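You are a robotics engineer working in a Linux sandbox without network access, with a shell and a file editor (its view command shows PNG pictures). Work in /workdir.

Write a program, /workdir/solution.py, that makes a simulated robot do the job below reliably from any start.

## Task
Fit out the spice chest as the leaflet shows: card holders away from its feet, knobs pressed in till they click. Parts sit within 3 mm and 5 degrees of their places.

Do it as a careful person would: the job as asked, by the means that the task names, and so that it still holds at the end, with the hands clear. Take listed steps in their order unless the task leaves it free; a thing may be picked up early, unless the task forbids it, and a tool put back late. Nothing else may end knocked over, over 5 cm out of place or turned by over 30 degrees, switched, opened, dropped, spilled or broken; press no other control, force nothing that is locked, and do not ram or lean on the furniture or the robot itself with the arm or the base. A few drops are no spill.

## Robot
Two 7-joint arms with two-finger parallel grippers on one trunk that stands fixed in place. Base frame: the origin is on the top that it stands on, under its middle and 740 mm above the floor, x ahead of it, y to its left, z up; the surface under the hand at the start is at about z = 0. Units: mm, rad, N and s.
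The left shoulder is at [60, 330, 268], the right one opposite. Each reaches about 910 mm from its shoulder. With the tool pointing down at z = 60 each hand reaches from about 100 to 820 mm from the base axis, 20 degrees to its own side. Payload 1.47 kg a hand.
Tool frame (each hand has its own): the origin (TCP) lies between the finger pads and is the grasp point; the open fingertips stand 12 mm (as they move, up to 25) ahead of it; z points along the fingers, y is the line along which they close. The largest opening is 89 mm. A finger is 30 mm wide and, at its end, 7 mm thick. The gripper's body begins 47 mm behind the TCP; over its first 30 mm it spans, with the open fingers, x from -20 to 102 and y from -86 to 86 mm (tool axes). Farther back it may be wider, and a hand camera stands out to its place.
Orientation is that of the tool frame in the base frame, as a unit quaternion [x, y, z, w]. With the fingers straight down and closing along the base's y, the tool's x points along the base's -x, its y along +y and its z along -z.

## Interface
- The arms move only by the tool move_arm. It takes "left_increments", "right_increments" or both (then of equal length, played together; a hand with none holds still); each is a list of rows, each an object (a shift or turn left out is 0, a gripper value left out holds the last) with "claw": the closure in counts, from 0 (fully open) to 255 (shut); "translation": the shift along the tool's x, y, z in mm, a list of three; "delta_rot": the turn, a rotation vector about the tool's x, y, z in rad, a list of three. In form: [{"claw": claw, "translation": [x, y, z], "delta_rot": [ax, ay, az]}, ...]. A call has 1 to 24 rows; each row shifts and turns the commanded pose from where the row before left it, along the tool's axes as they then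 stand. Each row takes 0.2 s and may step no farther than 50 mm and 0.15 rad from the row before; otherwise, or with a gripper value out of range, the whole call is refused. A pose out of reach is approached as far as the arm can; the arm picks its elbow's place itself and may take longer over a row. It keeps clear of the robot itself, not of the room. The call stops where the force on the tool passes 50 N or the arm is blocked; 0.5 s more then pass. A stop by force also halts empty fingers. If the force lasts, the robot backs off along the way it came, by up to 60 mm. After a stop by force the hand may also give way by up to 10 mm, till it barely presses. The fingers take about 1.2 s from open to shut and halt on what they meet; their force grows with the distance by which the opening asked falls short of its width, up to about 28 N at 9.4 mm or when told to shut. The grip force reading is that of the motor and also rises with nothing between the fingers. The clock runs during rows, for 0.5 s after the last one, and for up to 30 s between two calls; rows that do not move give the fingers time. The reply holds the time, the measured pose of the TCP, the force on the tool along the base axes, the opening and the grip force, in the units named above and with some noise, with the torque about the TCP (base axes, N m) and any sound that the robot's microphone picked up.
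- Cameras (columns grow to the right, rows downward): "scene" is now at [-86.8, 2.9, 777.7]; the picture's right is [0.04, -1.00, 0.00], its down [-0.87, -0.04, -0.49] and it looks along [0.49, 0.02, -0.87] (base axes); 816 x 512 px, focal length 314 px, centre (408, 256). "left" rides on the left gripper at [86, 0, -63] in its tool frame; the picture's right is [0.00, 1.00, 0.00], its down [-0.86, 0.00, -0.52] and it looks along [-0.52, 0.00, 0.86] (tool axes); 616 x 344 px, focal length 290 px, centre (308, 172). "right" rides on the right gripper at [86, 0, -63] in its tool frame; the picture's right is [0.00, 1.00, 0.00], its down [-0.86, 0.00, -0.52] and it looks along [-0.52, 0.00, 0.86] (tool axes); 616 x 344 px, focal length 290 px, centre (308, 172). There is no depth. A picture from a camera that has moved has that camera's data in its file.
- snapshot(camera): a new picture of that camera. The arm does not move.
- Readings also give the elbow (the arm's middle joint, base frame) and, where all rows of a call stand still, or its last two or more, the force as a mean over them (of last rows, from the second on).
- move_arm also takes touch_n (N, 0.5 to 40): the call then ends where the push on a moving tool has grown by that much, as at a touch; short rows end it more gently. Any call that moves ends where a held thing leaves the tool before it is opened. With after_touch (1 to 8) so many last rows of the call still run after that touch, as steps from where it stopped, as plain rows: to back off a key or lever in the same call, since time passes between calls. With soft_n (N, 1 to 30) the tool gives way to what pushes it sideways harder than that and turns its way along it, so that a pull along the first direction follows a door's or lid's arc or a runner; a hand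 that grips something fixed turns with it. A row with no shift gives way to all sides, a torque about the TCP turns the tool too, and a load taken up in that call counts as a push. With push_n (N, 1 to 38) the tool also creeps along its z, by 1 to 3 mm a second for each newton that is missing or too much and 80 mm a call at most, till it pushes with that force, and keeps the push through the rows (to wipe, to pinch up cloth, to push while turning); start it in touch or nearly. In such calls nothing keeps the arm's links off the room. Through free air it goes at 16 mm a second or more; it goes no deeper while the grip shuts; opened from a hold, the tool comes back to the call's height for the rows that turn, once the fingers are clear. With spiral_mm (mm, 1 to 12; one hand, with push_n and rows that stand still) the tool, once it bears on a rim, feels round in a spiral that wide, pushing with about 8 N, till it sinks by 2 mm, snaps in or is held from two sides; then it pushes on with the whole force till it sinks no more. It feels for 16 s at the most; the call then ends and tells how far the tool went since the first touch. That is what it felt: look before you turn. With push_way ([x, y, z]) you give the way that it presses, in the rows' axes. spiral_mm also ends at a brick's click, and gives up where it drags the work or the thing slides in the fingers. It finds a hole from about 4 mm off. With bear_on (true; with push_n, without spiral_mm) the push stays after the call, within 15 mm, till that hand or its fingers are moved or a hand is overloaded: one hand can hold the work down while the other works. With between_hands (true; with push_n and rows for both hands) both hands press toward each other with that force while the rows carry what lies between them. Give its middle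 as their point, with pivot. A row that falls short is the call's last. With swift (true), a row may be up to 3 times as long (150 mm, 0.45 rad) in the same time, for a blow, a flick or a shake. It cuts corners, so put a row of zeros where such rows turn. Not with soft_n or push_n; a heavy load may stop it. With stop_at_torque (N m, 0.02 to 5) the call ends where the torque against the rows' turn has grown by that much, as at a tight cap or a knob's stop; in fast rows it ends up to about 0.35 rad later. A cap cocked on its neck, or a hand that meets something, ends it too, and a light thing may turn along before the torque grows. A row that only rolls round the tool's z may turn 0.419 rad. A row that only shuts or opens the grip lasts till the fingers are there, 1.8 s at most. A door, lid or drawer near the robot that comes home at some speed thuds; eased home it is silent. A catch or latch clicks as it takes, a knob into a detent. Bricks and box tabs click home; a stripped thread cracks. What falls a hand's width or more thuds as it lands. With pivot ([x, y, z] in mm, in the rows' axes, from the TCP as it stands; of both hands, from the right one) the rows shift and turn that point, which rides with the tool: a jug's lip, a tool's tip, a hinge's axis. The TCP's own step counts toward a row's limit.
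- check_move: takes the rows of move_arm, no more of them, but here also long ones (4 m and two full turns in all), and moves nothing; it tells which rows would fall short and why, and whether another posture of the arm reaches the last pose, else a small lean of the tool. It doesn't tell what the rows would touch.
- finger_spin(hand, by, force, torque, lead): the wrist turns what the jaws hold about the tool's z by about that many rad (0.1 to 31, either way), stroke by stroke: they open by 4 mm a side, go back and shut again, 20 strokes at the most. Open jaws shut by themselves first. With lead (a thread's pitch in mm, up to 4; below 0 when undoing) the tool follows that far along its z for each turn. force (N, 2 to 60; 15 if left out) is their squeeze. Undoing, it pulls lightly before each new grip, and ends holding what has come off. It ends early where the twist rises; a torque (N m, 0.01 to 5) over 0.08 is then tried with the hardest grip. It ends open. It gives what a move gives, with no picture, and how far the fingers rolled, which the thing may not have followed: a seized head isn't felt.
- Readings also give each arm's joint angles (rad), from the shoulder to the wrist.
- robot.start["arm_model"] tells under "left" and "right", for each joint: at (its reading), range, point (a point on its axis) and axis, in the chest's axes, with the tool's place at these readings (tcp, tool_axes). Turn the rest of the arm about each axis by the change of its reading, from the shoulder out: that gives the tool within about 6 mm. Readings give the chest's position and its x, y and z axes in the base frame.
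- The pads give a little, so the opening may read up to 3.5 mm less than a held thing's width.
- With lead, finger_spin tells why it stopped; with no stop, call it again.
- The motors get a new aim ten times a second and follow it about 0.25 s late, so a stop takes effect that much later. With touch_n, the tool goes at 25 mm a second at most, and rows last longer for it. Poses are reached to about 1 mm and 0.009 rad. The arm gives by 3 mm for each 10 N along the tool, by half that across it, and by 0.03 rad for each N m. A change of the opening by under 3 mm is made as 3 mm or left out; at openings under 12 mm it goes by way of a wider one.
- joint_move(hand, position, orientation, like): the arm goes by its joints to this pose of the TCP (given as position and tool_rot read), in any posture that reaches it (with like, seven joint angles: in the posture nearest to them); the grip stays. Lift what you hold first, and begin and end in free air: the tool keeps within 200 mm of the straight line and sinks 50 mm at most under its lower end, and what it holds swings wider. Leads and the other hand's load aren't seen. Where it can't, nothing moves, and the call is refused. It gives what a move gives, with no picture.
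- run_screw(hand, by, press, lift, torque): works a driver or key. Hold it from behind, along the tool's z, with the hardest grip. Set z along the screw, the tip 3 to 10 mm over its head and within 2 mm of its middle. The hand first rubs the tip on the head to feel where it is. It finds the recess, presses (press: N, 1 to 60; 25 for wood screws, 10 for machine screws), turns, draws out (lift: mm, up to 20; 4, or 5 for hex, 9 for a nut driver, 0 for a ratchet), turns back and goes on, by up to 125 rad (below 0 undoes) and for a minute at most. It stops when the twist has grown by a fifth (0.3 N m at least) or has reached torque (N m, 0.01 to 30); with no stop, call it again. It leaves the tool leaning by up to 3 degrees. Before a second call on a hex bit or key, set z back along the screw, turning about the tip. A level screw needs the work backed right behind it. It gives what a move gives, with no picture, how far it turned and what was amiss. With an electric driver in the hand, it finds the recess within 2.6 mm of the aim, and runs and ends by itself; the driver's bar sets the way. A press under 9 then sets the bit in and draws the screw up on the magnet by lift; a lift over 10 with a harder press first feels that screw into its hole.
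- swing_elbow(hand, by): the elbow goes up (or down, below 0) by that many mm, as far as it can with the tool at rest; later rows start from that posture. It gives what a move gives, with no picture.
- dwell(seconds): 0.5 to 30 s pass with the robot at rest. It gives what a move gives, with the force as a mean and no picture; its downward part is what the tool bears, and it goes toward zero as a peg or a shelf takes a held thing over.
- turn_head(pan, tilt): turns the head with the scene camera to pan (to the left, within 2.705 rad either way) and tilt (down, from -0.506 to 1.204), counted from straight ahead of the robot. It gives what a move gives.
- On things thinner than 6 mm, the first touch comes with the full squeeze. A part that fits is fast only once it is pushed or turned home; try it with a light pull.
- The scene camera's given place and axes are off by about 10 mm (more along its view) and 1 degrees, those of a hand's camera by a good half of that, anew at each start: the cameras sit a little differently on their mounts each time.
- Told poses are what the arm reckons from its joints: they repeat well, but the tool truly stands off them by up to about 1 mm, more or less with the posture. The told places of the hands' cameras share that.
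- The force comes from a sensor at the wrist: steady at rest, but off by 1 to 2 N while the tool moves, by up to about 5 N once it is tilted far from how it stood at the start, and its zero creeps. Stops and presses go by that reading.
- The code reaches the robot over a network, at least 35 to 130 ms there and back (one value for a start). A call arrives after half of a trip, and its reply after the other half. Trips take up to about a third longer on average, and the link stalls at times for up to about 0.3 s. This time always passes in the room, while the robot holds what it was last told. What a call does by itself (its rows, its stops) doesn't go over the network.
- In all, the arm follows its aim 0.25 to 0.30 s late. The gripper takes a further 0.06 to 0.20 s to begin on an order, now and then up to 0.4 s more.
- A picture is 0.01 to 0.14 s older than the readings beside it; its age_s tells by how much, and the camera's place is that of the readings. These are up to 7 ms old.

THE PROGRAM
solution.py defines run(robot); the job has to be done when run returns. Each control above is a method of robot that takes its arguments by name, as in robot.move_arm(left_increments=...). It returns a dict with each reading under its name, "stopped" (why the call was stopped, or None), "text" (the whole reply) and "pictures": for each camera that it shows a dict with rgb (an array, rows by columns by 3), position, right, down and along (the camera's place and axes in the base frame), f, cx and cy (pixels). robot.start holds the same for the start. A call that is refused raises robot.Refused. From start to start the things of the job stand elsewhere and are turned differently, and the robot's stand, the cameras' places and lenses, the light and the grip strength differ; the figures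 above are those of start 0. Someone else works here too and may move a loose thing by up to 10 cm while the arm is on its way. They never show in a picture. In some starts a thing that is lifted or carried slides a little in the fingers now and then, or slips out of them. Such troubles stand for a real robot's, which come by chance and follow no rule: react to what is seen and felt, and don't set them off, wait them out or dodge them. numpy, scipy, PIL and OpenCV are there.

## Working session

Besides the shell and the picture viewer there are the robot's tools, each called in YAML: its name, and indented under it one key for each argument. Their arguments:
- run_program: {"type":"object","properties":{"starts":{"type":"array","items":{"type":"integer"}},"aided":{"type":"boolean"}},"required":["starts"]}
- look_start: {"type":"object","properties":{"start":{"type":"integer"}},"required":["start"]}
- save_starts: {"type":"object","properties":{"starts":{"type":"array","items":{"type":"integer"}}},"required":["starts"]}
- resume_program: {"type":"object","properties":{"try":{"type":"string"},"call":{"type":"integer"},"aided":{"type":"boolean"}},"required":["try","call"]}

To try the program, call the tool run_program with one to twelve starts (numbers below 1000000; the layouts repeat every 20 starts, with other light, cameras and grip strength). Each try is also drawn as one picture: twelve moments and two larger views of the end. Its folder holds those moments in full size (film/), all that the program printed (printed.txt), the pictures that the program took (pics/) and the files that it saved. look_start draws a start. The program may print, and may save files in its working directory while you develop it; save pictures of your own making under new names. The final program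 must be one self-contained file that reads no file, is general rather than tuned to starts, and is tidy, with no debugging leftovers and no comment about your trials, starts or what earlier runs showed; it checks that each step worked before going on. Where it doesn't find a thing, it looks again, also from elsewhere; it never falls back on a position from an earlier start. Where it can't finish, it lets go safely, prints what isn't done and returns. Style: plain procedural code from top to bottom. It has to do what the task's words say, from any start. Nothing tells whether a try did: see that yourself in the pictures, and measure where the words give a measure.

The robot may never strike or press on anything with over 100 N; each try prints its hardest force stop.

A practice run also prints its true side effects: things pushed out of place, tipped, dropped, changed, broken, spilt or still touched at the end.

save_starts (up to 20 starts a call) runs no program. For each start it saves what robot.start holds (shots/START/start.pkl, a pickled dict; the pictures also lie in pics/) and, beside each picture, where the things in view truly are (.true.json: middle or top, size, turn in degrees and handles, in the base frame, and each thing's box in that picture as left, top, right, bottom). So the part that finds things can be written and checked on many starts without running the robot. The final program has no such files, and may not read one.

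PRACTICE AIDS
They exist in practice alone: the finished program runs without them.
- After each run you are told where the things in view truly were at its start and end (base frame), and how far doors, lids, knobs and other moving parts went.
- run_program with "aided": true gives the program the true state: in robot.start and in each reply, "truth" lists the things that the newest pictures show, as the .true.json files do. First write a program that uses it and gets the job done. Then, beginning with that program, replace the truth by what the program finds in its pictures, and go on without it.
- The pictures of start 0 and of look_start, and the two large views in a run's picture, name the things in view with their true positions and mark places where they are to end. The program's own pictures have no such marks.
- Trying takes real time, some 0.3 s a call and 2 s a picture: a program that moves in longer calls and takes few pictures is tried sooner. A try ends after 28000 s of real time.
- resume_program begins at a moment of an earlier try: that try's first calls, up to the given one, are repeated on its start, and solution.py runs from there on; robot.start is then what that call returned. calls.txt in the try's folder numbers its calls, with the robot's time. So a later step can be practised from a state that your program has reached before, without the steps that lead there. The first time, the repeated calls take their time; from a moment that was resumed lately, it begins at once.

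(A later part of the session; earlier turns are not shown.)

```bash
cd /workdir && cat src/5_finding.py
```

```text
# ---------------------------------------------------------------- finding things

FIXTURES = ("chest", "back board", "leaflet", "rack", "block")
HEAD_VIEWS = ((0.0, 1.0), (0.6, 1.0), (-0.6, 1.0), (0.0, 0.7))
LOOSE = np.array([6, 6, 4, 0.02, 0.02, 0.05])   # how far a pose may give where the camera is in doubt
SURE = 0.62                                     # the least score of a true match


def view_of(point, distance, hands=HANDS, earlier=(), without=None, across=None, slope=60):
    """Takes a hand picture of a point from about this slope, from another side than the earlier pictures.

    If asked, it looks across a given direction. The other arm parks, unless it holds a part.
    """
    leans = [(0, 0), (20, 0), (-20, 0), (0, 20), (0, -20), (30, 0), (30, 25), (30, -25), (-40, 0), (0, 40), (0, -40), (-80, 0)]
    options = []
    for hand in hands:
        eye, busy = S["eye"][hand] @ twist(S["mount"][hand]), load_of(OTHER[hand])
        poses = np.array([turn("z", yaw) @ turn("y", pitch) @ turn("x", roll) @ DOWN
                          for yaw in range(0, 360, 30) for pitch, roll in leans])
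        poses[:, :3, 3] = point - apply(poses @ eye, [[0, 0, distance]])[:, 0]
        cameras, solids = poses @ eye, obstacles(hand, other=joints(OTHER[hand]) if busy else PARKED)
        q, cost = reach(hand, poses, solids)
        cost[clearance(carried(poses, hand_balls(opening(hand))), solids) < 25] = np.inf
        cost += (np.maximum(np.abs(np.degrees(np.arcsin(-cameras[:, 2, 2])) - slope) - 8, 0) / 10
                 + 0.15 * np.abs(q - joints(hand)).max(1) + 1.5 * (1 + poses[:, 2, 2]))
        for picture in earlier:
            cost += 4 * np.exp(-np.linalg.norm(rotation_vector(inv(picture["pose"]) @ cameras), axis=1) ** 2)
        if across is not None:
            cost += 4 * (unit(cameras[:, :2, 2]) @ across[:2]) ** 2
        around = point + 12 * np.array([[1, 0, 0], [-1, 0, 0], [0, 1, 0], [0, -1, 0]])
        screens = hiders({"robot": hand_solids(OTHER[hand]) if busy else []}, without)
        for k in np.argsort(cost)[:30]:
            hidden = 1 - unhidden(cameras[k, :3, 3], around, screens).mean()
            options.append((cost[k] + 4 * hidden, hand, q[k], poses[k]))
    for cost, hand, q, pose in sorted(options, key=lambda option: option[0])[:4]:
        if np.isfinite(cost):
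            with contextlib.suppress(Trouble):
                if not load_of(OTHER[hand]):
                    park(OTHER[hand])
                travel(hand, q, pose)
                return look(hand)
            log("   view failed") #D
    raise Trouble("no view of that place")


def head_view(pan, tilt):
    for hand in HANDS:
        park(hand)
    order("turn_head", pan=pan, tilt=tilt)
    return look("scene")


def near(places, point, distance):
    return [place for place in places if np.linalg.norm(place[:2] - point[:2]) < distance]


def find_fixture(picture, kind):
    """Looks for the chest, or for one of the things that stand round it. Gives score, share shown and pose."""
    solids = hiders(picture)
    chest = next((thing["pose"] for thing in of_kind("chest")), None)
    if kind == "chest":
        places = near(patches(picture, colour_of(picture, "dark"), 60, 130, solids), np.zeros(2), 750)[:3]
        guesses = [(turns(shift(*place[:2]), range(0, 180, 10)), 36) for place in places]
    elif kind == "back board":
        guesses = [([chest @ turn("z", side) @ shift(y=y) for y in range(350, 700, 100)], 60) for side in (0, 90, 180, 270)]
    elif kind == "leaflet":
        stands = [board["pose"] @ shift(x, -250) @ turn("x", 62) for board in of_kind("back board") for x in range(-240, 241, 120)]
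        guesses = [(turns(stand, range(-15, 16, 3)), 66) for stand in stands]
    else:
        kind, height, size = ("full rack", 30, 120) if kind == "rack" else (kind, 18, 70)
        places = near(patches(picture, colour_of(picture, "wood"), height, size, solids), chest[:3, 3], 500)[:8]
        guesses = [(turns(shift(*place[:2]), heading(chest) + np.array([0, 90])), 0.45 * size) for place in places]
    matches = [match_near(picture, kind, poses, span, solids) for poses, span in guesses]
    return max(matches, key=lambda match: match[0], default=(0.0, 0.0, None))


def note_fixtures(picture):
    for kind in FIXTURES:
        if not of_kind(kind) and (kind == "chest" or of_kind("chest")):
            score, shown, pose = find_fixture(picture, kind)
            log("fixture", kind, score, shown, None if pose is None else (pose[:3, 3], round(heading(pose), 1))) #D
            if score > (0.5 if kind in ("leaflet", "back board") else SURE + 0.05):
                new_thing(kind, pose)
                for y in RACK_SLOTS * (kind == "rack"):
                    new_thing("short divider", pose @ shift(0, y, RIM))


def along_sight(picture, place, height):
    """The point at a height that shows where the place does."""
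    eye = picture["pose"][:3, 3]
    return eye + (place - eye) * (eye[2] - height) / (eye[2] - place[2])


def floors(picture, place, height):
    """The heights of the tops on which a thing of this height may lie, on the line of sight to a place."""
    found = [0.0]
    for kind, top in (("chest", RIM), ("block", 18.0), ("rack", 6.0)):
        for thing in of_kind(kind):
            x, y, _ = apply(inv(thing["pose"]), along_sight(picture, place, top + height))
            left, right, front, back = SHAPES[kind][0][:4]
            inside = min(x - left, right - x, y - front, back - y)
            if inside > 0:
                found = [top] + found * bool(inside < 25 or kind == "chest")
    return found


def recognise(picture, kinds, place, span, solids, rests=slice(1)):
    """Matches for a part of these kinds at rest with its middle in line with a place: score, pose and kind of each."""
    found = []
    for kind in kinds:
        rounds = []
        for rest in [resting(kind, tipped) for tipped in RESTS[kind][rests]]:
            height, sector = apply(rest, MIDDLE[kind])[2], 90 if kind == "knob" else 180
            for floor, first in itertools.product(floors(picture, place, height), range(0, 360, sector)):
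                spot = shift(*along_sight(picture, place, floor + height)[:2], floor)
                rounds.append([spot @ turn("z", yaw) @ rest for yaw in range(first, first + sector, 12)])
        for block in of_kind("block") * (kind == "knob"):
            rounds += [[block["pose"] @ shift(*hole)] for hole in BLOCK_HOLES
                       if near([apply(block["pose"], hole)], along_sight(picture, place, 32), span + 6)]
        for poses in rounds:
            score, _, pose = match_near(picture, kind, poses, span if len(poses) > 1 else 4, solids)
            found.append((score - oddness(kind, pose), pose, kind))
    return found


def oddness(kind, pose):
    """A match must be clearly better to count for a part that lies in an unusual way."""
    return 0.08 * (pose[2, 2] < 0) if kind == "knob" else 0.05 * (pose[2, 2] < 1 - 1e-7)


def likeliest(matches):
    return max(matches, key=lambda match: match[0], default=(0.0, None, None))


def on_bench(place):
    """Whether a part can be at this place: near enough to the work, and not where the robot stands."""
    return near([place], of_kind("chest")[0]["pose"][:3, 3], 680) and clearance_of(place, obstacles("left")[1:4]) > 5


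def note_parts(picture, kinds, rests=slice(1)):
    """Adds the knobs or the upright drawers that the picture shows and that are not known yet."""
    solids = hiders(picture)
    if kinds == DRAWERS:
        span, places = 14, [place - 33 * UP for place in patches(picture, colour_of(picture, "red"), 70, 45, solids, 0.35)]
    else:
        span, places = 6, list(patches(picture, colour_of(picture, "dark"), 10, 18, solids, 0.35))
        places += [apply(block["pose"], hole) + KNOB_HEAD * UP for block in of_kind("block") for hole in BLOCK_HOLES]
        if rests.stop is None:
            places += near(patches(picture, colour_of(picture, "dark"), RIM + 10, 18, solids), of_kind("chest")[0]["pose"][:3, 3], 110)
    for place in list(filter(on_bench, places))[:30]:
        solids = hiders(picture)
        if unhidden(picture["pose"][:3, 3], place[None], solids)[0] and not near(S["blanks"], place, 2.5 * span):
            score, pose, kind = likeliest(recognise(picture, kinds, place, span, solids, rests))
            if score > 0.55: log("   part?", kind, score, place, pose[:3, 3], pose[2, :3]) #D
            if score > SURE:
                new_thing(kind, pose)["score"] = score


def clearance_of(point, solids):
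    return clearance(np.r_[point, 0][None, None], solids, 200)[0]


def note_clutter(picture):
    """Takes whatever else is big and stands near the work for an obstacle."""
    forget(*of_kind("clutter"))
    for place in near(patches(picture, colour_of(picture, "other"), 0, 80, hiders(picture), 0.6), of_kind("chest")[0]["pose"][:3, 3], 800):
        new_thing("clutter", shift(*along_sight(picture, place, 45)[:2]))


def locate_chest(picture, pose):
    """Where the chest seems to be in one picture: the share of its edges that were found, and its pose."""
    solids = hiders(picture, of_kind("chest")[0])
    best = (0.0, pose)
    for height in (0, 3, -3, 6, -6):
        if best[0] < 0.8:
            guesses = [shift(x, y, height) @ pose for x in (-52, 0, 52) for y in (-52, 0, 52)]
            guess = match_near(picture, "chest", guesses, 28, solids)[2]
            best = max(best, refine(picture, "chest", guess, solids, LOOSE)[::-1], key=lambda match: match[0])
    return best


def correct_camera(camera, pictures, poses, free):
    """Finds how a camera really sits on its mount, from the chest, which seemed to be at the poses, and the fingers.

    The unknowns are the mount, the chest's pose and, for each picture, the arm's small error.
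    """
    chest, count = of_kind("chest")[0], len(pictures)
    give = np.r_[np.array([5, 5, 6, 0.012, 0.012, 0.012]) * (1 if camera in HANDS else 1.8), free,
                 np.tile([0.2, 0.2, 0.2, 0.0006, 0.0006, 0.0006], count)]
    corners = list(itertools.product((-98, 98), (-65, 71), (0, RIM)))

    def seen(k, x):
        return inv(pictures[k]["told"] @ twist(x[:6] + x[12 + 6 * k:18 + 6 * k])) @ nudged(chest["pose"], x[6:12])

    def misses(x):
        return np.concatenate([x] + [(pixels(picture, apply(seen(k, x * give), corners))
                                      - pixels(picture, apply(inv(picture["pose"]) @ poses[k], corners))).ravel() * 2
                                     for k, picture in enumerate(pictures)])

    rough = least_squares(misses, np.zeros(len(give)), loss="soft_l1", max_nfev=30).x * give
    views = [(picture, "chest", hiders(picture, chest), lambda x, k=k: seen(k, rough + x)) for k, picture in enumerate(pictures)]
    if camera in HANDS:
        views += [(picture, "fingers", [], lambda x: inv(S["eye"][camera] @ twist((rough + x)[:6]))) for picture in pictures]
    x, share = fit(views, give, (4, 3, 2.5, 2, 1.5))
    log("camera", camera, (rough + x)[:6] * [1, 1, 1, 100, 100, 100], "chest", (rough + x)[6:12] * [1, 1, 1, 57, 57, 57], "share", share) #D
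    S["mount"][camera], chest["pose"] = (rough + x)[:6], nudged(chest["pose"], (rough + x)[6:12])


def calibrate(hand, first):
    """Looks at the chest from several sides. The first hand to do so also tells at which end its feet are."""
    chest, pictures, matches = of_kind("chest")[0], [], []
    flips = [np.eye(4), shift(y=6) @ turn("z", 180)][:1 + first]
    for distance in (280, 240, 240, 240, 280, 320, 260):
        if len(matches) < 4:
            pictures.append(view_of(apply(chest["pose"], [0, 0, 60]), distance, [hand], pictures, chest))
            found = [locate_chest(pictures[-1], chest["pose"] @ flip) for flip in flips]
            log("   chest view", hand, np.array([f[0] for f in found])) #D
            if max(share for share, _ in found) > 0.65:
                matches.append((pictures[-1], found))
    if len(matches) < 2:
        raise Trouble(f"the {hand} hand's camera does not show the chest")
    way = int(np.argmax(np.sum([[share for share, _ in found] for _, found in matches], 0)))
    chest["pose"] = chest["pose"] @ flips[way]
    correct_camera(hand, [picture for picture, _ in matches], [found[way][1] for _, found in matches],
                   PLANAR if first else PLANAR / 25)


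def read_rack():
    """Tells which divider stands in each slot of the rack, and which way round."""
    rack, pictures = of_kind("rack")[0], []
    ways = (("long divider", 0), ("short divider", 0), ("short divider", 180))
    dividers = of_kind(*DIVIDERS)
    votes, fits = np.zeros((len(dividers), 3)), [(0.0, thing["pose"]) for thing in dividers]
    while len(pictures) < 2 or (len(pictures) < 4 and np.diff(np.sort(votes))[:, 1].min() < 0.08):
        pictures.append(view_of(apply(rack["pose"], [0, 0, 40]), 250, HANDS, pictures, rack, rack["pose"][:3, 0]))
        for k, thing in enumerate(dividers):
            solids = hiders(pictures[-1], thing)
            found = [match_near(pictures[-1], kind, turns(thing["pose"], [angle]), 16, solids) + (angle,) for kind, angle in ways]
            score, _, pose, angle = max(found, key=lambda match: match[0])
            thing["pose"] = pose @ turn("z", -angle)
            fits[k] = max(fits[k], (score, thing["pose"]), key=lambda match: match[0])
            votes[k] += [scores(pictures[-1], kind, thing["pose"] @ turn("z", angle), solids)[0][0] for kind, angle in ways]
    log("rack", votes.ravel() / len(pictures)) #D
    for thing, vote, (score, pose) in zip(dividers, votes, fits):
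        kind, angle = ways[vote.argmax()]
        thing.update(kind=kind, pose=pose @ turn("z", angle), sure=True)
        S["slots"] += turns(pose, (0, 180))
        if score < SURE:
            forget(thing)


def survey():
    """Finds the chest and all round it, and learns how the cameras sit."""
    pictures = []
    for pan, tilt in HEAD_VIEWS:
        if len(of_kind(*FIXTURES)) < len(FIXTURES):
            pictures.append(head_view(pan, tilt))
            note_fixtures(pictures[-1])
    if not of_kind("chest"):
        raise Trouble("no chest in sight")
    chest = of_kind("chest")[0]
    for k, hand in enumerate(sorted(HANDS, key=lambda hand: apart(chest["pose"], shift(*S["arms"][hand]["shoulder"]))[0])):
        calibrate(hand, k == 0)
    picture = head_view(*HEAD_VIEWS[0])
    correct_camera("scene", [picture], [locate_chest(picture, chest["pose"])[1]], PLANAR / 100)
    THINGS[:] = [chest]
    for picture in [picture] + pictures:
        picture["pose"] = picture["told"] @ twist(S["mount"]["scene"])
        note_fixtures(picture)


def missing(kind):
    """How many parts like this one are not accounted for."""
    return sum(COUNTS[one] for one in family(kind)) - sum(thing["done"] or thing["score"] > 0.72 for thing in of_kind(*family(kind)))


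def glance(kind):
    """Brings the list of the loose parts up to date from a picture of the whole bench."""
    S["bench"] = picture = head_view(*HEAD_VIEWS[0])
    for thing in loose(*DRAWERS, "knob"):
        solids = hiders(picture, thing)
        score, shown, _ = match_near(picture, thing["kind"], [thing["pose"]], 4, solids)
        if score < SURE - 0.05 and shown > 0.7:
            log("   gone", thing["kind"], score, shown, thing["pose"][:3, 3]) #D
            forget(thing)
    if missing(DRAWERS[0]) > 0:
        note_parts(picture, DRAWERS)
    if kind == "knob" and missing(kind) > 0:
        note_parts(picture, (kind,))
    note_clutter(picture)


def agreement(pictures, screens, kind, pose):
    """How well a pose matches all the pictures that show it."""
    return np.average([search(picture, kind, [pose], 3, solids)[0] for picture, solids in zip(pictures, screens)],
                      weights=[0.05 + scores(picture, kind, pose, solids)[1][0] for picture, solids in zip(pictures, screens)])


def inspect(thing):
    """Takes a close look at a loose part, in doubt from several sides, and corrects what is known of it."""
    kinds, place, knob = family(thing["kind"]), middle_of(thing), thing["kind"] == "knob"
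    pictures, screens, found, best = [], [], [], (thing["score"], thing["pose"], thing["kind"])
    for distance in (150, 150, 180, 220) if knob else (210, 250, 250, 300):
        try:
            pictures.append(view_of(place, distance, HANDS, pictures, thing, slope=68))
        except Trouble:
            continue
        screens.append(hiders(pictures[-1], thing))
        found += recognise(pictures[-1], kinds, place, 20, screens[-1])
        if knob and likeliest(found)[0] < 0.8:
            found += recognise(pictures[-1], kinds, place, 20, screens[-1], slice(1, None))
        found = [(agreement(pictures, screens, kind, pose) - oddness(kind, pose), pose, kind)
                 for _, pose, kind in sorted(found, key=lambda match: -match[0])[:8]]
        if not knob and len(pictures) > 1 and likeliest(found)[0] < 0.78:
            found += [(agreement(pictures, screens, kind, pose) - oddness(kind, pose), pose, kind)
                      for kind in kinds for pose in tumbled(pictures, screens, kind, place)]
        best = likeliest(found)
        log("inspect", thing["kind"], "->", best[2], best[0], best[1][:3, 3], best[1][2, :3], round(heading(best[1]))) #D
        if best[0] > (0.8, 0.76, 0)[len(pictures) - 1] or (best[0] < SURE - 0.06 and (knob or len(pictures) > 1)):
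            break
    if best[0] > SURE + 0.04:
        thing.update(score=best[0], pose=best[1], kind=best[2], sure=True)
        forget(*[one for one in of_kind("clutter") if near([one["pose"][:3, 3]], middle_of(thing), 60)])
    else:
        S["blanks"].append(place)
        forget(thing)
    return thing["sure"]


def follow_up(picture, kind, places):
    """Looks closely for a missing part at places where a picture shows something that nothing known accounts for."""
    size = 10 if kind == "knob" else 30
    for place in places:
        place = along_sight(picture, place, floors(picture, place, size)[0] + size)
        if missing(kind) > 0 and on_bench(place) and not near(S["blanks"], place, 2 * size):
            thing = new_thing(kind, shift(*place) @ inv(shift(*MIDDLE[kind])))
            thing["score"] = 0.0
            if inspect(thing):
                return


def trace(thing):
    """Looks for a part that has fallen: where the bench looks different now, and where it was taken from."""
    kind, before = thing["kind"], S["bench"]
    forget(thing)
    glance(kind)
    picture = S["bench"]
    change = ramp(np.abs(np.log((picture["rgb"] + 10) / (before["rgb"] + 10))).max(2), 0.1, 0.25)
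    change *= 1 - colour_of(picture, "grey")
    solids = picture["robot"] + [one for other in loose(*COUNTS) for one in solids_of(other["kind"], other["pose"])]
    places = list(patches(picture, change, 0, 18 if kind == "knob" else 60, solids, 0.3))
    log("   changes", places) #D
    follow_up(picture, kind, places[:3] + [apply(thing["home"], MIDDLE[kind])] * (kind != "knob"))


def searching_views(around):
    """Pictures of the bench, first with the head, then with the hands, beginning where the head cannot see."""
    chest = of_kind("chest")[0]["pose"][:3, 3]
    spots = np.array(list(itertools.product(range(0, 950, 25), range(-600, 601, 25), [10.0])))
    room = clearance(np.c_[spots, np.zeros(len(spots))][:, None], obstacles("left")[1:])
    spots = spots[(room > 12) & (np.linalg.norm(spots - chest, axis=1) < 600)]
    for board in of_kind("back board"):
        spots = spots[apply(inv(board["pose"]), spots)[:, 1] < 0]

    def shown(picture):
        return (within(picture, pixels(picture, apply(inv(picture["pose"]), spots)), 25)
                & unhidden(picture["pose"][:3, 3], spots, hiders(picture), 8.0))

    picture, S["blanks"] = head_view(*HEAD_VIEWS[0]), []
    spots = spots[np.argsort(np.linalg.norm(spots - around, axis=1) + 250 * shown(picture))]
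    yield picture
    for _ in range(16):
        if len(spots):
            try:
                picture = view_of(spots[0], 280, slope=70)
            except Trouble:
                spots = spots[np.linalg.norm(spots - spots[0], axis=1) > 80]
                continue
            far = np.linalg.norm(spots - picture["pose"][:3, 3], axis=1) > 450
            spots = spots[(far | ~shown(picture)) & (np.linalg.norm(spots - spots[0], axis=1) > 30)]
            yield picture


def find(kind):
    """A loose part of this kind, seen from close by. Searches the bench if none is known."""
    around = S.get("last seen", of_kind("chest")[0]["pose"][:3, 3])
    views = searching_views(around)
    while True:
        for thing in sorted(loose(*family(kind)), key=lambda thing: (thing["kind"] != kind, thing["fails"], -thing["score"])):
            if (thing["sure"] or inspect(thing)) and thing["kind"] == kind:
                return thing
        picture = next(views, None)
        if picture is None:
            raise Trouble(f"no {kind} is to be found")
        if kind not in DIVIDERS:
            note_parts(picture, family(kind), slice(None if kind == "knob" else 1))
        if kind != "knob" and not loose(kind):
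            places = patches(picture, colour_of(picture, "other"), 0, 60, hiders(picture), 0.45)
            follow_up(picture, kind, sorted(places, key=lambda place: np.linalg.norm(place - around))[:2])
```

```bash
cd /workdir && cat src/6_handling.py
```

```text
# ---------------------------------------------------------------- choosing a grip

CARRY = 115.0   # how high the foot of a carried part goes


def grip(frame, tilt, width, inset, aside=0.0, flaw=0.0, final=False, spare=16):
    """A way to hold a part. The fingers close along the frame's y and come down its z, leaning by tilt.

    The frame's origin lies inset behind the fingertips and aside from their middle. A positive tilt lowers the
    camera's side of the hand. Only a final grip can bring the part into the chest.
    """
    pose = frame @ turn("y", tilt) @ DOWN @ shift(-aside, 0, inset - tip_reach(width))
    return {"pose": pose, "width": width, "open": min(round(width) + spare, OPEN), "flaw": flaw, "final": final}


def low_grip(frame, lean, width, depth, aside=0.0, **details):
    """A grip on a small part on the bench, with the fingers' lowest corner depth under the frame's origin."""
    inset = depth * np.interp(abs(lean), (0, 15, 30), (1, 0.65, 0.46))
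    if lean:
        aside = np.sign(lean) * max(16 - (depth - inset * np.cos(np.radians(lean))) / np.sin(np.radians(abs(lean))), 0)
    return grip(frame, lean, width, inset, aside, spare=9, **details)


def divider_grips():
    for x, spin, tilt in itertools.product((0, -25, 25), (0, 180), (0, 15, -15, 30, -30)):
        yield grip(shift(x, 0, -12) @ turn("z", spin), tilt, 6.0, 12, flaw=abs(x) / 10 + abs(tilt) / 20, final=True)


def drawer_grips(depth):
    """Grips on a drawer's front, and on its corners for standing a fallen one up."""
    for spin, tilt in itertools.product((0, 90, 180, 270), range(-165, 181, 15)):
        width, length = (53.0, depth) if spin % 180 else (depth, 53.0)
        if abs(tilt) <= 45:
            yield grip(turn("z", spin) @ shift(z=-9), tilt, width, 9, flaw=abs(tilt) / 20, final=spin % 180 != 0 and abs(tilt) < 20)
        if tilt % 90:
            corner = shift(np.sign(tilt) * (length / 2 - 11), 0, -11 if abs(tilt) < 90 else 11 - HEIGHT)
            yield grip(turn("z", spin) @ corner, tilt, width, 9, flaw=1.5 + abs(abs(tilt) % 90 - 45) / 15)


def knob_grips():
    """A lying knob is taken with the hand leaning over its head, and put in with the hand leaning the other way.

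    Where there is no room for that, it is taken any way round and laid down elsewhere.
    """
    head, lying = shift(z=KNOB_HEAD + 2), resting("knob", RESTS["knob"][0])
    skin = apply(lying, knob_model()[0].reshape(-1, 3))
    leans = [(lean, 0) for lean in (0, 15, -15, 30, -30, 38, -38, 45, -45, 53, -53)] + [(0, 9), (0, -9)]
    for spin, (lean, aside) in itertools.product(range(0, 360, 15), leans):
        if spin % 180 == 0:
            yield low_grip(head @ turn("y", -76) @ turn("z", spin), lean, 19.0, 8.8, aside,
                           flaw=abs(lean) / 60 + abs(aside) / 9, final=spin > 0 and lean < -35)
        elif lean % 15 == 0:
            across = skin @ turn("z", spin)[:3, 1]
            middle = (skin[across.argmin()] + skin[across.argmax()]) / 2
            yield low_grip(inv(lying) @ shift(*middle[:2], 7) @ turn("z", spin), lean, np.ptp(across), 5.8, aside,
                           flaw=2.5 + abs(lean) / 30 + abs(aside) / 9)
    for spin, tilt in itertools.product(range(0, 360, 15), (0, 20, -20)):
        yield grip(head @ turn("z", spin), tilt, 19.0, 9 - abs(tilt) / 8, flaw=abs(tilt) / 20, final=tilt >= 0, spare=9)
    for spin in range(0, 360, 30):
        yield low_grip(shift(z=KNOB_HEAD) @ turn("y", 180) @ turn("z", spin), 45, 19.0, 6.8, flaw=3)


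@functools.cache
def grips_of(kind):
    return list(knob_grips() if kind == "knob" else divider_grips() if kind in DIVIDERS else drawer_grips(DEPTHS[kind]))


def hold_costs(hand, tools, widths, solids, rise):
    """What it costs to have the hand, so far open, at each pose and straight above it; infinite where it cannot be."""
    costs = np.where(tools[:, 2, 2] < -0.45, 0.0, np.inf)
    for width, height in itertools.product(set(widths), (3.0, rise / 2, rise)):
        some = np.flatnonzero((widths == width) & np.isfinite(costs))
        if len(some):
            gap = clearance(carried(raised(tools[some], height), hand_balls(width)), solids)
            costs[some] += np.where(gap < 0.8, np.inf, 4 * (gap < 2.5) + 2 * (height > 3) * np.maximum(1 - gap / 25, 0) ** 2)
    some = np.flatnonzero(np.isfinite(costs))
    if len(some):
        q, above = reach(hand, raised(tools[some], rise), solids)
        costs[some] += (above + posture_costs(hand, *inverse(S["arms"][hand], tools[some], q), solids)) / 2
    return costs


def shortfall(kind, goal, held):
    """How far above its goal in the chest a part must be let go, so that the fingers stay off the rest."""
    if kind == "long divider":
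        return 0.0
    width = {"short divider": 6.0, "knob": 19.0}.get(kind, 53.0)
    corners = [(x, y, tip_reach(width)) for x in (-15, 15) for y in (-width / 2, width / 2)]
    return max(RIM + 1.2 - apply(goal @ inv(held), corners)[:, 2].min(), 0.0)


def grip_costs(hand, thing, poses, grips, in_chest=False):
    """The cost of holding a part at each of the poses (rows) with each of the grips (columns)."""
    if not grips:
        return np.zeros((len(poses), 0))
    tools = np.array([raised(pose @ one["pose"], shortfall(thing["kind"], pose, inv(one["pose"])) if in_chest else 0)
                      for pose in poses for one in grips])
    widths = np.array([one["open"] for one in grips] * len(poses))
    rise = max(CARRY - lowest(thing["kind"], poses[0]), 50)
    return hold_costs(hand, tools, widths, obstacles(hand, thing), rise).reshape(len(poses), -1)


def free_spots(thing):
    """Places on the bare bench with room round them, the handiest first."""
    picture = S["bench"]
    spots = np.array(list(itertools.product(range(200, 701, 50), range(-450, 451, 50), [10.0])))
    round_about = spots[:, None] + np.array(list(itertools.product((-50, 0, 50), (-50, 0, 50), [-10])))
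    at = pixels(picture, apply(inv(picture["pose"]), round_about))
    bare = (sample(colour_of(picture, "grey"), at) * within(picture, at)).mean(1)
    room = clearance(np.c_[spots, np.zeros(len(spots))][:, None], obstacles("left", thing)[1:], 150)
    chosen = []
    for k in np.argsort(np.linalg.norm(spots[:, :2] - [400, 0], axis=1) - 2 * room):
        if bare[k] > 0.8 and room[k] > 75 and not near(chosen, spots[k], 90):
            chosen.append(spots[k] * [1, 1, 0])
    return chosen


def cheapest(options):
    return min(options, key=lambda option: option[0], default=(np.inf,))


def moves(thing, takes, poses, in_chest, onward=0.0):
    """For each way to take a part, the best of the poses to bring it to: cost, hand, grip, pose, in the chest or not."""
    options = []
    for hand, ways in takes.items():
        puts = grip_costs(hand, thing, poses, [one for _, one in ways], in_chest) + np.reshape(onward, (-1, 1))
        options += [(cost + puts[:, k].min(), hand, one, poses[puts[:, k].argmin()], in_chest) for k, (cost, one) in enumerate(ways)]
    return options


def plan(thing, goals):
    """Chooses a hand, a grip and where the part goes next: to a goal, or first to a better place on the bench."""
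    kind, takes = thing["kind"], {}
    grips = grips_of(kind)
    for hand in HANDS:
        costs = grip_costs(hand, thing, [thing["pose"]], grips)[0] + [one["flaw"] for one in grips]
        for tried_hand, tried in thing["tried"]:
            costs += 3 * (tried_hand == hand) * np.array([apart(one["pose"], tried["pose"])[1] < 10 for one in grips])
        takes[hand] = [(costs[k], grips[k]) for k in np.argsort(costs) if np.isfinite(costs[k])]
    best = cheapest(moves(thing, {hand: [way for way in ways if way[1]["final"]][:8] for hand, ways in takes.items()}, goals, True))
    if best[0] > 6 and kind not in DIVIDERS:
        finals = [one for one in grips if one["final"] and (RESTS[kind][0] @ one["pose"])[2, 2] < -0.45]
        ends = {hand: grip_costs(hand, thing, goals, finals, True).min(0) + [one["flaw"] for one in finals] for hand in HANDS}
        for number, tipped in enumerate(RESTS[kind][:-1]):
            rest = resting(kind, tipped)
            able = {hand: [way for way in ways if (rest @ way[1]["pose"])[2, 2] < -0.45][:8] for hand, ways in takes.items()}
            for k, spot in enumerate(free_spots(thing)[:8] if any(able.values()) and best[0] > 6 + 14 * number else []):
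                poses = [shift(*spot) @ turn("z", yaw) @ rest for yaw in range(0, 360, 30)]
                onward = 15.0 if number else 3 + np.min([(grip_costs(hand, thing, poses, finals) + ends[hand]).min(1) for hand in HANDS], 0)
                best = cheapest([best] + moves(thing, able, poses, False, onward))
                if np.isfinite(best[0]) and k >= 1:
                    break
    if not np.isfinite(best[0]):
        raise Trouble(f"no way to handle the {kind} where it lies")
    S["plan cost"] = best[0] #D
    return best[1:]


# ---------------------------------------------------------------- taking and placing parts

def grip_made(kind, grip, width):
    """The grip that the shut fingers have, if any. A knob that is taken askew swings into line with them."""
    ways = [grip] + grips_of(kind) * (kind == "knob")
    ways = [one for one in ways if -4 < width - one["width"] < 2 and apart(one["pose"], grip["pose"])[1] < 65]
    return min(ways, key=lambda one: abs(width - one["width"]) * (one is not grip) + apart(one["pose"], grip["pose"])[1] / 20, default=None)


def take(thing, hand, grip):
    """Picks a part up, after a last look at it from just above."""
    kind, planned = thing["kind"], thing["pose"]
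    rise = max(CARRY - lowest(kind, planned), 50)
    go(hand, raised(planned @ grip["pose"], rise))
    set_fingers(hand, grip["open"])
    glide(hand, raised(planned @ grip["pose"], 50))
    picture = look(hand)
    solids = hiders(picture, thing)
    shown = scores(picture, kind, planned, solids)[1][0]
    score, _, pose = match_near(picture, kind, [planned], 10, solids)
    pose = refine(picture, kind, pose, solids, [3, 3, 0.5, 1e-5, 1e-5, 0.05])[0]
    log("   before grip", kind, score, shown, pose[:3, 3] - planned[:3, 3], apart(pose, planned)[1]) #D
    thing["sure"] = False
    if shown < 0.4:
        pose = planned
    elif score < SURE - 0.1 or apart(pose, planned)[0] > 8 or apart(pose, planned)[1] > 12:
        raise Trouble(f"the {kind} is no longer where it was")
    goal = pose @ grip["pose"]
    stopped = glide(hand, raised(goal, 35)) or glide(hand, raised(goal, 4), pace=5, touch_n=5)
    if not stopped and kind == "knob" and abs(pose[2, 2]) < 0.5:
        touched = glide(hand, raised(goal, -5), pace=1.01, touch_n=2.5)
        log("   table at", tool(hand)[2, 3] - goal[2, 3], force(hand)) #D
        goal = raised(goal, tool(hand)[2, 3] - goal[2, 3] + 1.6 if touched else -3)
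    if not stopped:
        glide(hand, goal)
        set_fingers(hand, 0)
        log("   gripped", opening(hand), force(hand)) #D
    got = grip_made(kind, grip, opening(hand))
    if stopped or not got:
        set_fingers(hand, grip["open"])
        raise Trouble(f"the fingers did not get hold of the {kind}")
    thing.update(hand=hand, held=inv(got["pose"]), grip=got, home=goal @ inv(got["pose"]))
    glide(hand, raised(goal, rise))


def measure_held(pictures, thing):
    """Finds how a part sits between the fingers, where it may have slid or swung. The first picture leads."""
    kind, hand = thing["kind"], tool(thing["hand"])
    solids = [hiders(picture, thing) for picture in pictures]
    pads = hand @ shift(*apply(thing["held"], MIDDLE[kind]) if kind == "knob" else (0, 0, tip_reach(opening(thing["hand"])) - 9))
    best = (0.0, 0.0, thing["held"])
    for span, swings in ((0, [0]), (6, range(-6, 7, 2)), (20, range(-30, 31, 3))):
        if best[1] < 0.78:
            guesses = [pads @ turn("y", angle) @ inv(pads) @ hand @ thing["held"] for angle in swings]
            start = inv(pads) @ search(pictures[0], kind, guesses, span, solids[0], hand[:3, [0, 2]].T)[1]
            x, share = fit([(picture, kind, screens, lambda x, into=inv(picture["pose"]) @ pads: into @ twist(x) @ start)
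                            for picture, screens in zip(pictures, solids)], np.array([2, 0.25, 1.5, 0.004, 0.04, 0.004]))
            pose = pads @ twist(x) @ start
            best = max(best, (scores(pictures[0], kind, pose, solids[0])[0][0], share, inv(hand) @ pose),
                       key=lambda match: match[0] + match[1])
    change = inv(inv(hand) @ pads) @ best[2] @ inv(inv(thing["grip"]["pose"])) @ inv(hand) @ pads #D
    log("   held", kind, best[0], best[1], change[:3, 3], np.degrees(rotation_vector(change))) #D
    thing["held"] = best[2]
    thing["pose"] = hand @ thing["held"]


def chest_in(picture):
    """The chest's pose as this picture shows it, which is what counts for the arm that took it."""
    chest = of_kind("chest")[0]
    solids = hiders(picture, chest)
    best = (0.0, chest["pose"])
    for span in (0, 5):
        if best[0] < 0.75:
            guess = search(picture, "chest", [chest["pose"]], span, solids)[1]
            best = max(best, refine(picture, "chest", guess, solids, np.array([2, 2, 1, 0.003, 0.003, 0.004]))[::-1],
                       key=lambda match: match[0])
    log("   chest", best[0], (inv(chest["pose"]) @ best[1])[:3, 3], np.degrees(rotation_vector(inv(chest["pose"]) @ best[1]))) #D
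    return best[1]


def sight(thing, place):
    """Measures the held part against the chest. Gives the pose of the part's place as seen from here.

    A divider shows only its edge to the hand that holds it, so the other hand looks at its face.
    """
    hand = thing["hand"]
    pictures = [look(hand)]
    chest = chest_in(pictures[0])
    if thing["kind"] in DIVIDERS:
        side = view_of(middle_of(thing) - 25 * UP, 290, [OTHER[hand]], without=thing, across=thing["pose"][:3, 0], slope=35)
        side["pose"] = chest @ inv(chest_in(side)) @ side["pose"]
        pictures.insert(0, side)
        park(OTHER[hand])
    measure_held(pictures, thing)
    return chest @ place


def feel_in(hand, seat, spacing):
    """Lowers the tool to its seat. Where the part catches, lifts it a little and tries beside. Tells if it got there."""
    for k in range(10):
        aim = shift(*spacing * k ** 0.5 * np.array([np.cos(2.4 * k), np.sin(2.4 * k)])) @ seat
        height = S["aim"][hand][2, 3] - seat[2, 3]
        if k:
            glide(hand, raised(S["aim"][hand], 3.5), raised(aim, height + 3.5), raised(aim, height + 1.5))
        caught = glide(hand, raised(aim, max(height - 7, -1)), pace=1.01, touch_n=2.5)
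        if not caught and height > 6:
            caught = glide(hand, raised(aim, -1), pace=3, touch_n=6)
        log("   peck", k, "at", tool(hand)[2, 3] - seat[2, 3], force(hand), bool(caught)) #D
        if tool(hand)[2, 3] < seat[2, 3] + 1.2:
            return True
    return False


def let_go(thing, pose, rise):
    hand = thing["hand"]
    thing.update(hand=None, pose=pose)
    set_fingers(hand, opening(hand) + 10)
    glide(hand, raised(S["aim"][hand], rise))


def put_down(thing, pose):
    """Sets a held part on the bench, or a divider in its rack."""
    hand, rise = thing["hand"], max(CARRY - lowest(thing["kind"], pose), 50)
    go(hand, raised(pose @ inv(thing["held"]), rise))
    if thing["kind"] in DRAWERS:
        measure_held([look(hand)], thing)
    goal = pose @ inv(thing["held"])
    glide(hand, raised(goal, 40 if thing["kind"] not in DIVIDERS else 24))
    if thing["kind"] in DIVIDERS:
        feel_in(hand, raised(goal, 7), 0.6)
    if not glide(hand, raised(S["aim"][hand], min(goal[2, 3] + 12 - S["aim"][hand][2, 3], 0)), pace=5, touch_n=5):
        glide(hand, raised(S["aim"][hand], -17), pace=1.01, touch_n=2)
    log("   put down at", tool(hand)[2, 3] - goal[2, 3]) #D
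    let_go(thing, pose, rise)


def put_in(thing, goal):
    """Carries a held part over its place in the chest, feels it in and lets go."""
    hand, kind, chest = thing["hand"], thing["kind"], of_kind("chest")[0]["pose"]
    place, length = inv(chest) @ goal, RIM - lowest(kind, goal)
    go(hand, raised(goal @ inv(thing["held"]), length + 35))
    for spacing in (0.33, 0.45, 0.6, 0.4, 0.8)[:5 if kind in DIVIDERS else 3]:
        glide(hand, raised(goal @ inv(thing["held"]), length + 22))
        goal = sight(thing, place)
        seat = raised(goal @ inv(thing["held"]), shortfall(kind, goal, thing["held"]))
        leeway = shift(*1.1 * (kind in DRAWERS) * goal[:3, 1])
        glide(hand, leeway @ raised(goal @ inv(thing["held"]), length + 4))
        if feel_in(hand, leeway @ seat, spacing * (2.5 if kind == "knob" else 1)):
            if kind in DRAWERS:
                glide(hand, inv(leeway) @ S["aim"][hand])
            log("   seated", force(hand), opening(hand), "short", shortfall(kind, goal, thing["held"])) #D
            return let_go(thing, chest @ place, 55)
    raise Trouble(f"the {kind} does not go in")


def press_home(thing):
    """Presses a part in the chest with the shut fingertips: a knob till it clicks, any other till it is flush."""
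    kind, options = thing["kind"], []
    crown = shift(*thing["pose"][:3, 3] + UP * (KNOB[-1, 0] if kind == "knob" else 0))
    tools = np.array([crown @ turn("z", yaw) @ turn("x", lean) @ DOWN @ shift(0, -5 * np.sign(lean), -tip_reach(0))
                      for yaw in range(0, 360, 30) for lean in (0, 15, -15)])
    for hand in HANDS:
        q, costs = reach(hand, raised(tools, 55), obstacles(hand))
        costs += (hold_costs(hand, tools, np.zeros(len(tools)), obstacles(hand, thing), 55)
                  + 0.5 * np.abs(q - joints(hand)).max(1) + 150 * (1 + tools[:, 2, 2]))
        options += zip(costs, [hand] * len(tools), tools)
    clicks = S["clicks"]
    for _, hand, top in sorted(options, key=lambda option: option[0])[:4]:
        go(hand, raised(top, 55))
        set_fingers(hand, 0)
        picture = look(hand)
        score, shown, pose = match_near(picture, kind, [raised(thing["pose"], 1)], 4, hiders(picture, thing))
        log("   in place?", kind, score, shown, pose[:3, 3] - thing["pose"][:3, 3]) #D
        if kind == "knob" and score < SURE - 0.1:
            raise Lost("the knob does not stand in its hole")
        zero = force(hand)
        glide(hand, raised(top, 12 if kind == "knob" else 36))
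        touched = glide(hand, raised(top, -4), pace=1.5 if kind == "knob" else 3, touch_n=3)
        log("   touch", tool(hand)[2, 3] - top[2, 3], bool(touched)) #D
        for _ in range(24 * bool(touched)):
            push, proud = force(hand) - zero, tool(hand)[2, 3] - top[2, 3]
            if S["clicks"] > clicks or push[2] > (34 if kind == "knob" else 20 if proud > 1.2 else 6):
                break
            glide(hand, shift(*0.35 * push[:2], -2.5) @ S["aim"][hand])
            log("   press", (tool(hand) - top)[:3, 3], force(hand) - zero) #D
        proud = tool(hand)[2, 3] - top[2, 3]
        glide(hand, raised(S["aim"][hand], top[2, 3] + 55 - S["aim"][hand][2, 3]))
        set_fingers(hand, OPEN)
        if not touched:
            raise Lost(f"the {kind} is not in its place")
        if S["clicks"] > clicks or (kind != "knob" and proud < 2.2):
            return
    print(f"The {kind} was pressed firmly, but may not be home.")
```

```bash
cd /workdir && cat src/7_job.py; cat dev/build.py dev/debug.py dev/x2.py dev/x4.py
```

```text
# ---------------------------------------------------------------- the job

# The leaflet's steps: each part with its place in the chest, and the turns about the upright that make no difference.
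STEPS = ([("long divider", shift(0, 11, RIM), (0, 180))]
         + [("short divider", shift(x, 3, RIM), (90,)) for x in (-30, 30)]
         + [(kind, shift(x, ROWS[kind], RIM), (0,)) for kind in DRAWERS for x in COLUMNS]
         + [("knob", shift(x, ROWS[kind] + HOLE, RIM), range(0, 360, 30)) for x in sorted(COLUMNS, key=abs) for kind in DRAWERS])


def wake(robot):
    THINGS.clear()
    S.clear()
    S.update(robot=robot, reply=robot.start, clicks=0, blanks=[], mount={camera: np.zeros(6) for camera in HANDS + ("scene",)})
    trunk = frame_of(robot.start["chest position"], robot.start["chest axes"])
    S["arms"] = {hand: arm_chain(robot.start["arm_model"][hand], trunk) for hand in HANDS}
    S["aim"] = {hand: tool(hand) for hand in HANDS}
    S["eye"] = {hand: inv(tool(hand)) @ camera_pose(robot.start["pictures"][hand]) for hand in HANDS}


def clear_hands():
    """Puts back whatever is held, and lifts the open hands away from the work."""
    for hand in HANDS:
        thing = load_of(hand)
        foot = lowest(thing["kind"], thing["pose"]) if thing else tool(hand)[2, 3] - 40
        with contextlib.suppress(Lost):
            if foot < CARRY:
                glide(hand, raised(tool(hand), CARRY - foot))
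            if thing:
                put_down(thing, thing["home"])
        if opening(hand) < OPEN - 3:
            set_fingers(hand, OPEN)


def fit_part(kind, place, spins):
    """Gets one part into its place, and begins again where something goes amiss."""
    goals = [of_kind("chest")[0]["pose"] @ place @ turn("z", spin) for spin in spins]
    for _ in range(12):
        glance((kind,))
        thing = find(kind)
        try:
            hand, how, pose, in_chest = plan(thing, goals)
            log("PLAN", kind, hand, in_chest, S["plan cost"], thing["pose"][:3, 3], "->", pose[:3, 3], "lean", round(np.degrees(np.arccos(-(thing["pose"] @ how["pose"])[2, 2].clip(-1, 1)))), "width", how["width"]) #D
            thing["tried"].append((hand, how))
            take(thing, hand, how)
            if in_chest:
                put_in(thing, pose)
                press_home(thing)
                thing["done"] = True
                log("DONE", kind) #D
                return
            put_down(thing, pose)
            thing.update(tried=[], fails=0, score=1.0)
            clear_hands()
        except Trouble as trouble:
            print(f"Trying again: {trouble}.")
            log("TROUBLE", trouble) #D
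            thing["fails"] += 1
            S.update({"last seen": middle_of(thing), "blanks": []})
            if isinstance(trouble, Lost):
                forget(thing)
            clear_hands()
    raise Trouble(f"the {kind} did not get into its place")


def run(robot):
    wake(robot)
    steps = list(STEPS)
    try:
        survey()
        read_rack()
        while steps:
            fit_part(*steps[0])
            steps.pop(0)
        print("The chest is fitted out.")
    except Trouble as trouble:
        print(f"Stopped, because {trouble}. Not fitted: {', '.join(step[0] for step in steps)}.")
        log("STOPPED", trouble) #D
    with contextlib.suppress(Trouble):
        clear_hands()
        for hand in HANDS:
            park(hand)
import sys,glob,re
# build.py [final] [extra files...]: concatenates src/*.py into solution.py
args=sys.argv[1:]
final='final' in args
upto=[a for a in args if a.isdigit()]
fs=sorted(glob.glob('/workdir/src/[0-9]_*.py'))
if upto: fs=[f for f in fs if int(f.split('/')[-1][0])<=int(upto[0])]
s=''.join(open(f).read() for f in fs)
if final:
    s=''.join(l for l in s.splitlines(True) if not l.rstrip().endswith('#D'))
else:
    s+=open('/workdir/dev/debug.py').read()
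    for a in args:
        if a.endswith('.py'): s+='\n\n'+open(a).read()
out=[a[4:] for a in args if a.startswith('out=')]
open(out[0] if out else '/workdir/solution.py','w').write(s)
print(len(s.splitlines()),'lines')


np.set_printoptions(precision=2, suppress=True, linewidth=170)
import sys
LOGFILE = open("log.txt", "a") if "/runs/" in __import__("os").getcwd() or __name__ != "__main__" else sys.stdout
def log(*a):
    print("%6.1f" % S.get("reply", {}).get("clock", 0), *[("%.2f" % x if isinstance(x, (float, np.floating)) else x) for x in a], flush=True, file=LOGFILE)
def overlay(p, items=None, s=2, crop=None):
    im = cv2.resize(p.get('raw', p['rgb']).clip(0, 255).astype(np.uint8), None, fx=s, fy=s, interpolation=cv2.INTER_CUBIC)
    allp = []
    for it in (items if items is not None else THINGS):
        kind, pose = (it['kind'], it['pose']) if isinstance(it, dict) else it
        T = inv(p['pose']) @ pose; e = outward(kind, inv(T)[:3, 3])[0]
        e = e[unhidden(p['pose'][:3, 3], apply(pose, e[:, :3]), hiders(p, it) if isinstance(it, dict) else p['robot'])]
        at = (pixels(p, apply(T, e[:, :3])) + .5) * s - .5; allp.append(at)
        for q in at:
            if abs(q).max() < 1e4: cv2.circle(im, tuple((q * 16).astype(int).tolist()), 12, (0, 255, 0), -1, cv2.LINE_AA, 4)
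    if crop:
        m = np.vstack(allp); c = ((m.min(0) + m.max(0)) / 2).astype(int); x, y = np.maximum(c - crop // 2, 0); im = im[y:y + crop, x:x + crop]
    return im
import pickle
_look=look; SNAPS=[]
def look(camera):
    p=_look(camera)
    SNAPS.append({'cam':camera,'reply':{k:v for k,v in S['reply'].items() if k not in('pictures','text','truth','arm_model')},'things':[dict(t) for t in THINGS],'mount':dict(S['mount']),'eye':S['eye'],'arms':S['arms']})
    pickle.dump(SNAPS,open('snaps.pkl','wb'))
    return p
def again(robot,run,k=-1):
    sn=pickle.load(open(f'/workdir/runs/{run}/snaps.pkl','rb'))[k]; s=int(run.split('start')[-1])
    st=pickle.load(open(f'/workdir/shots/{s%20}/start.pkl','rb'))
    S.update(robot=robot,clicks=0,blanks=[],mount=sn['mount'],eye=sn['eye'],arms=sn.get('arms') or {h:arm_chain(st['arm_model'][h],shift(z=268)) for h in HANDS})
    THINGS[:]=[{'score':1.,'fails':0,'tried':[],**t} for t in sn['things']]; order('dwell',seconds=0.5); S['aim']={h:tool(h) for h in HANDS}
_order=order
def order(control,**a):
    r=_order(control,**a)
    if r.get('heard'): log('   HEARD',r['heard'])
    return r
def run(robot):
    again(robot,'017_start0')
    for st in STEPS[9:]: fit_part(*st)
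    clear_hands(); head_view(0,1)
```

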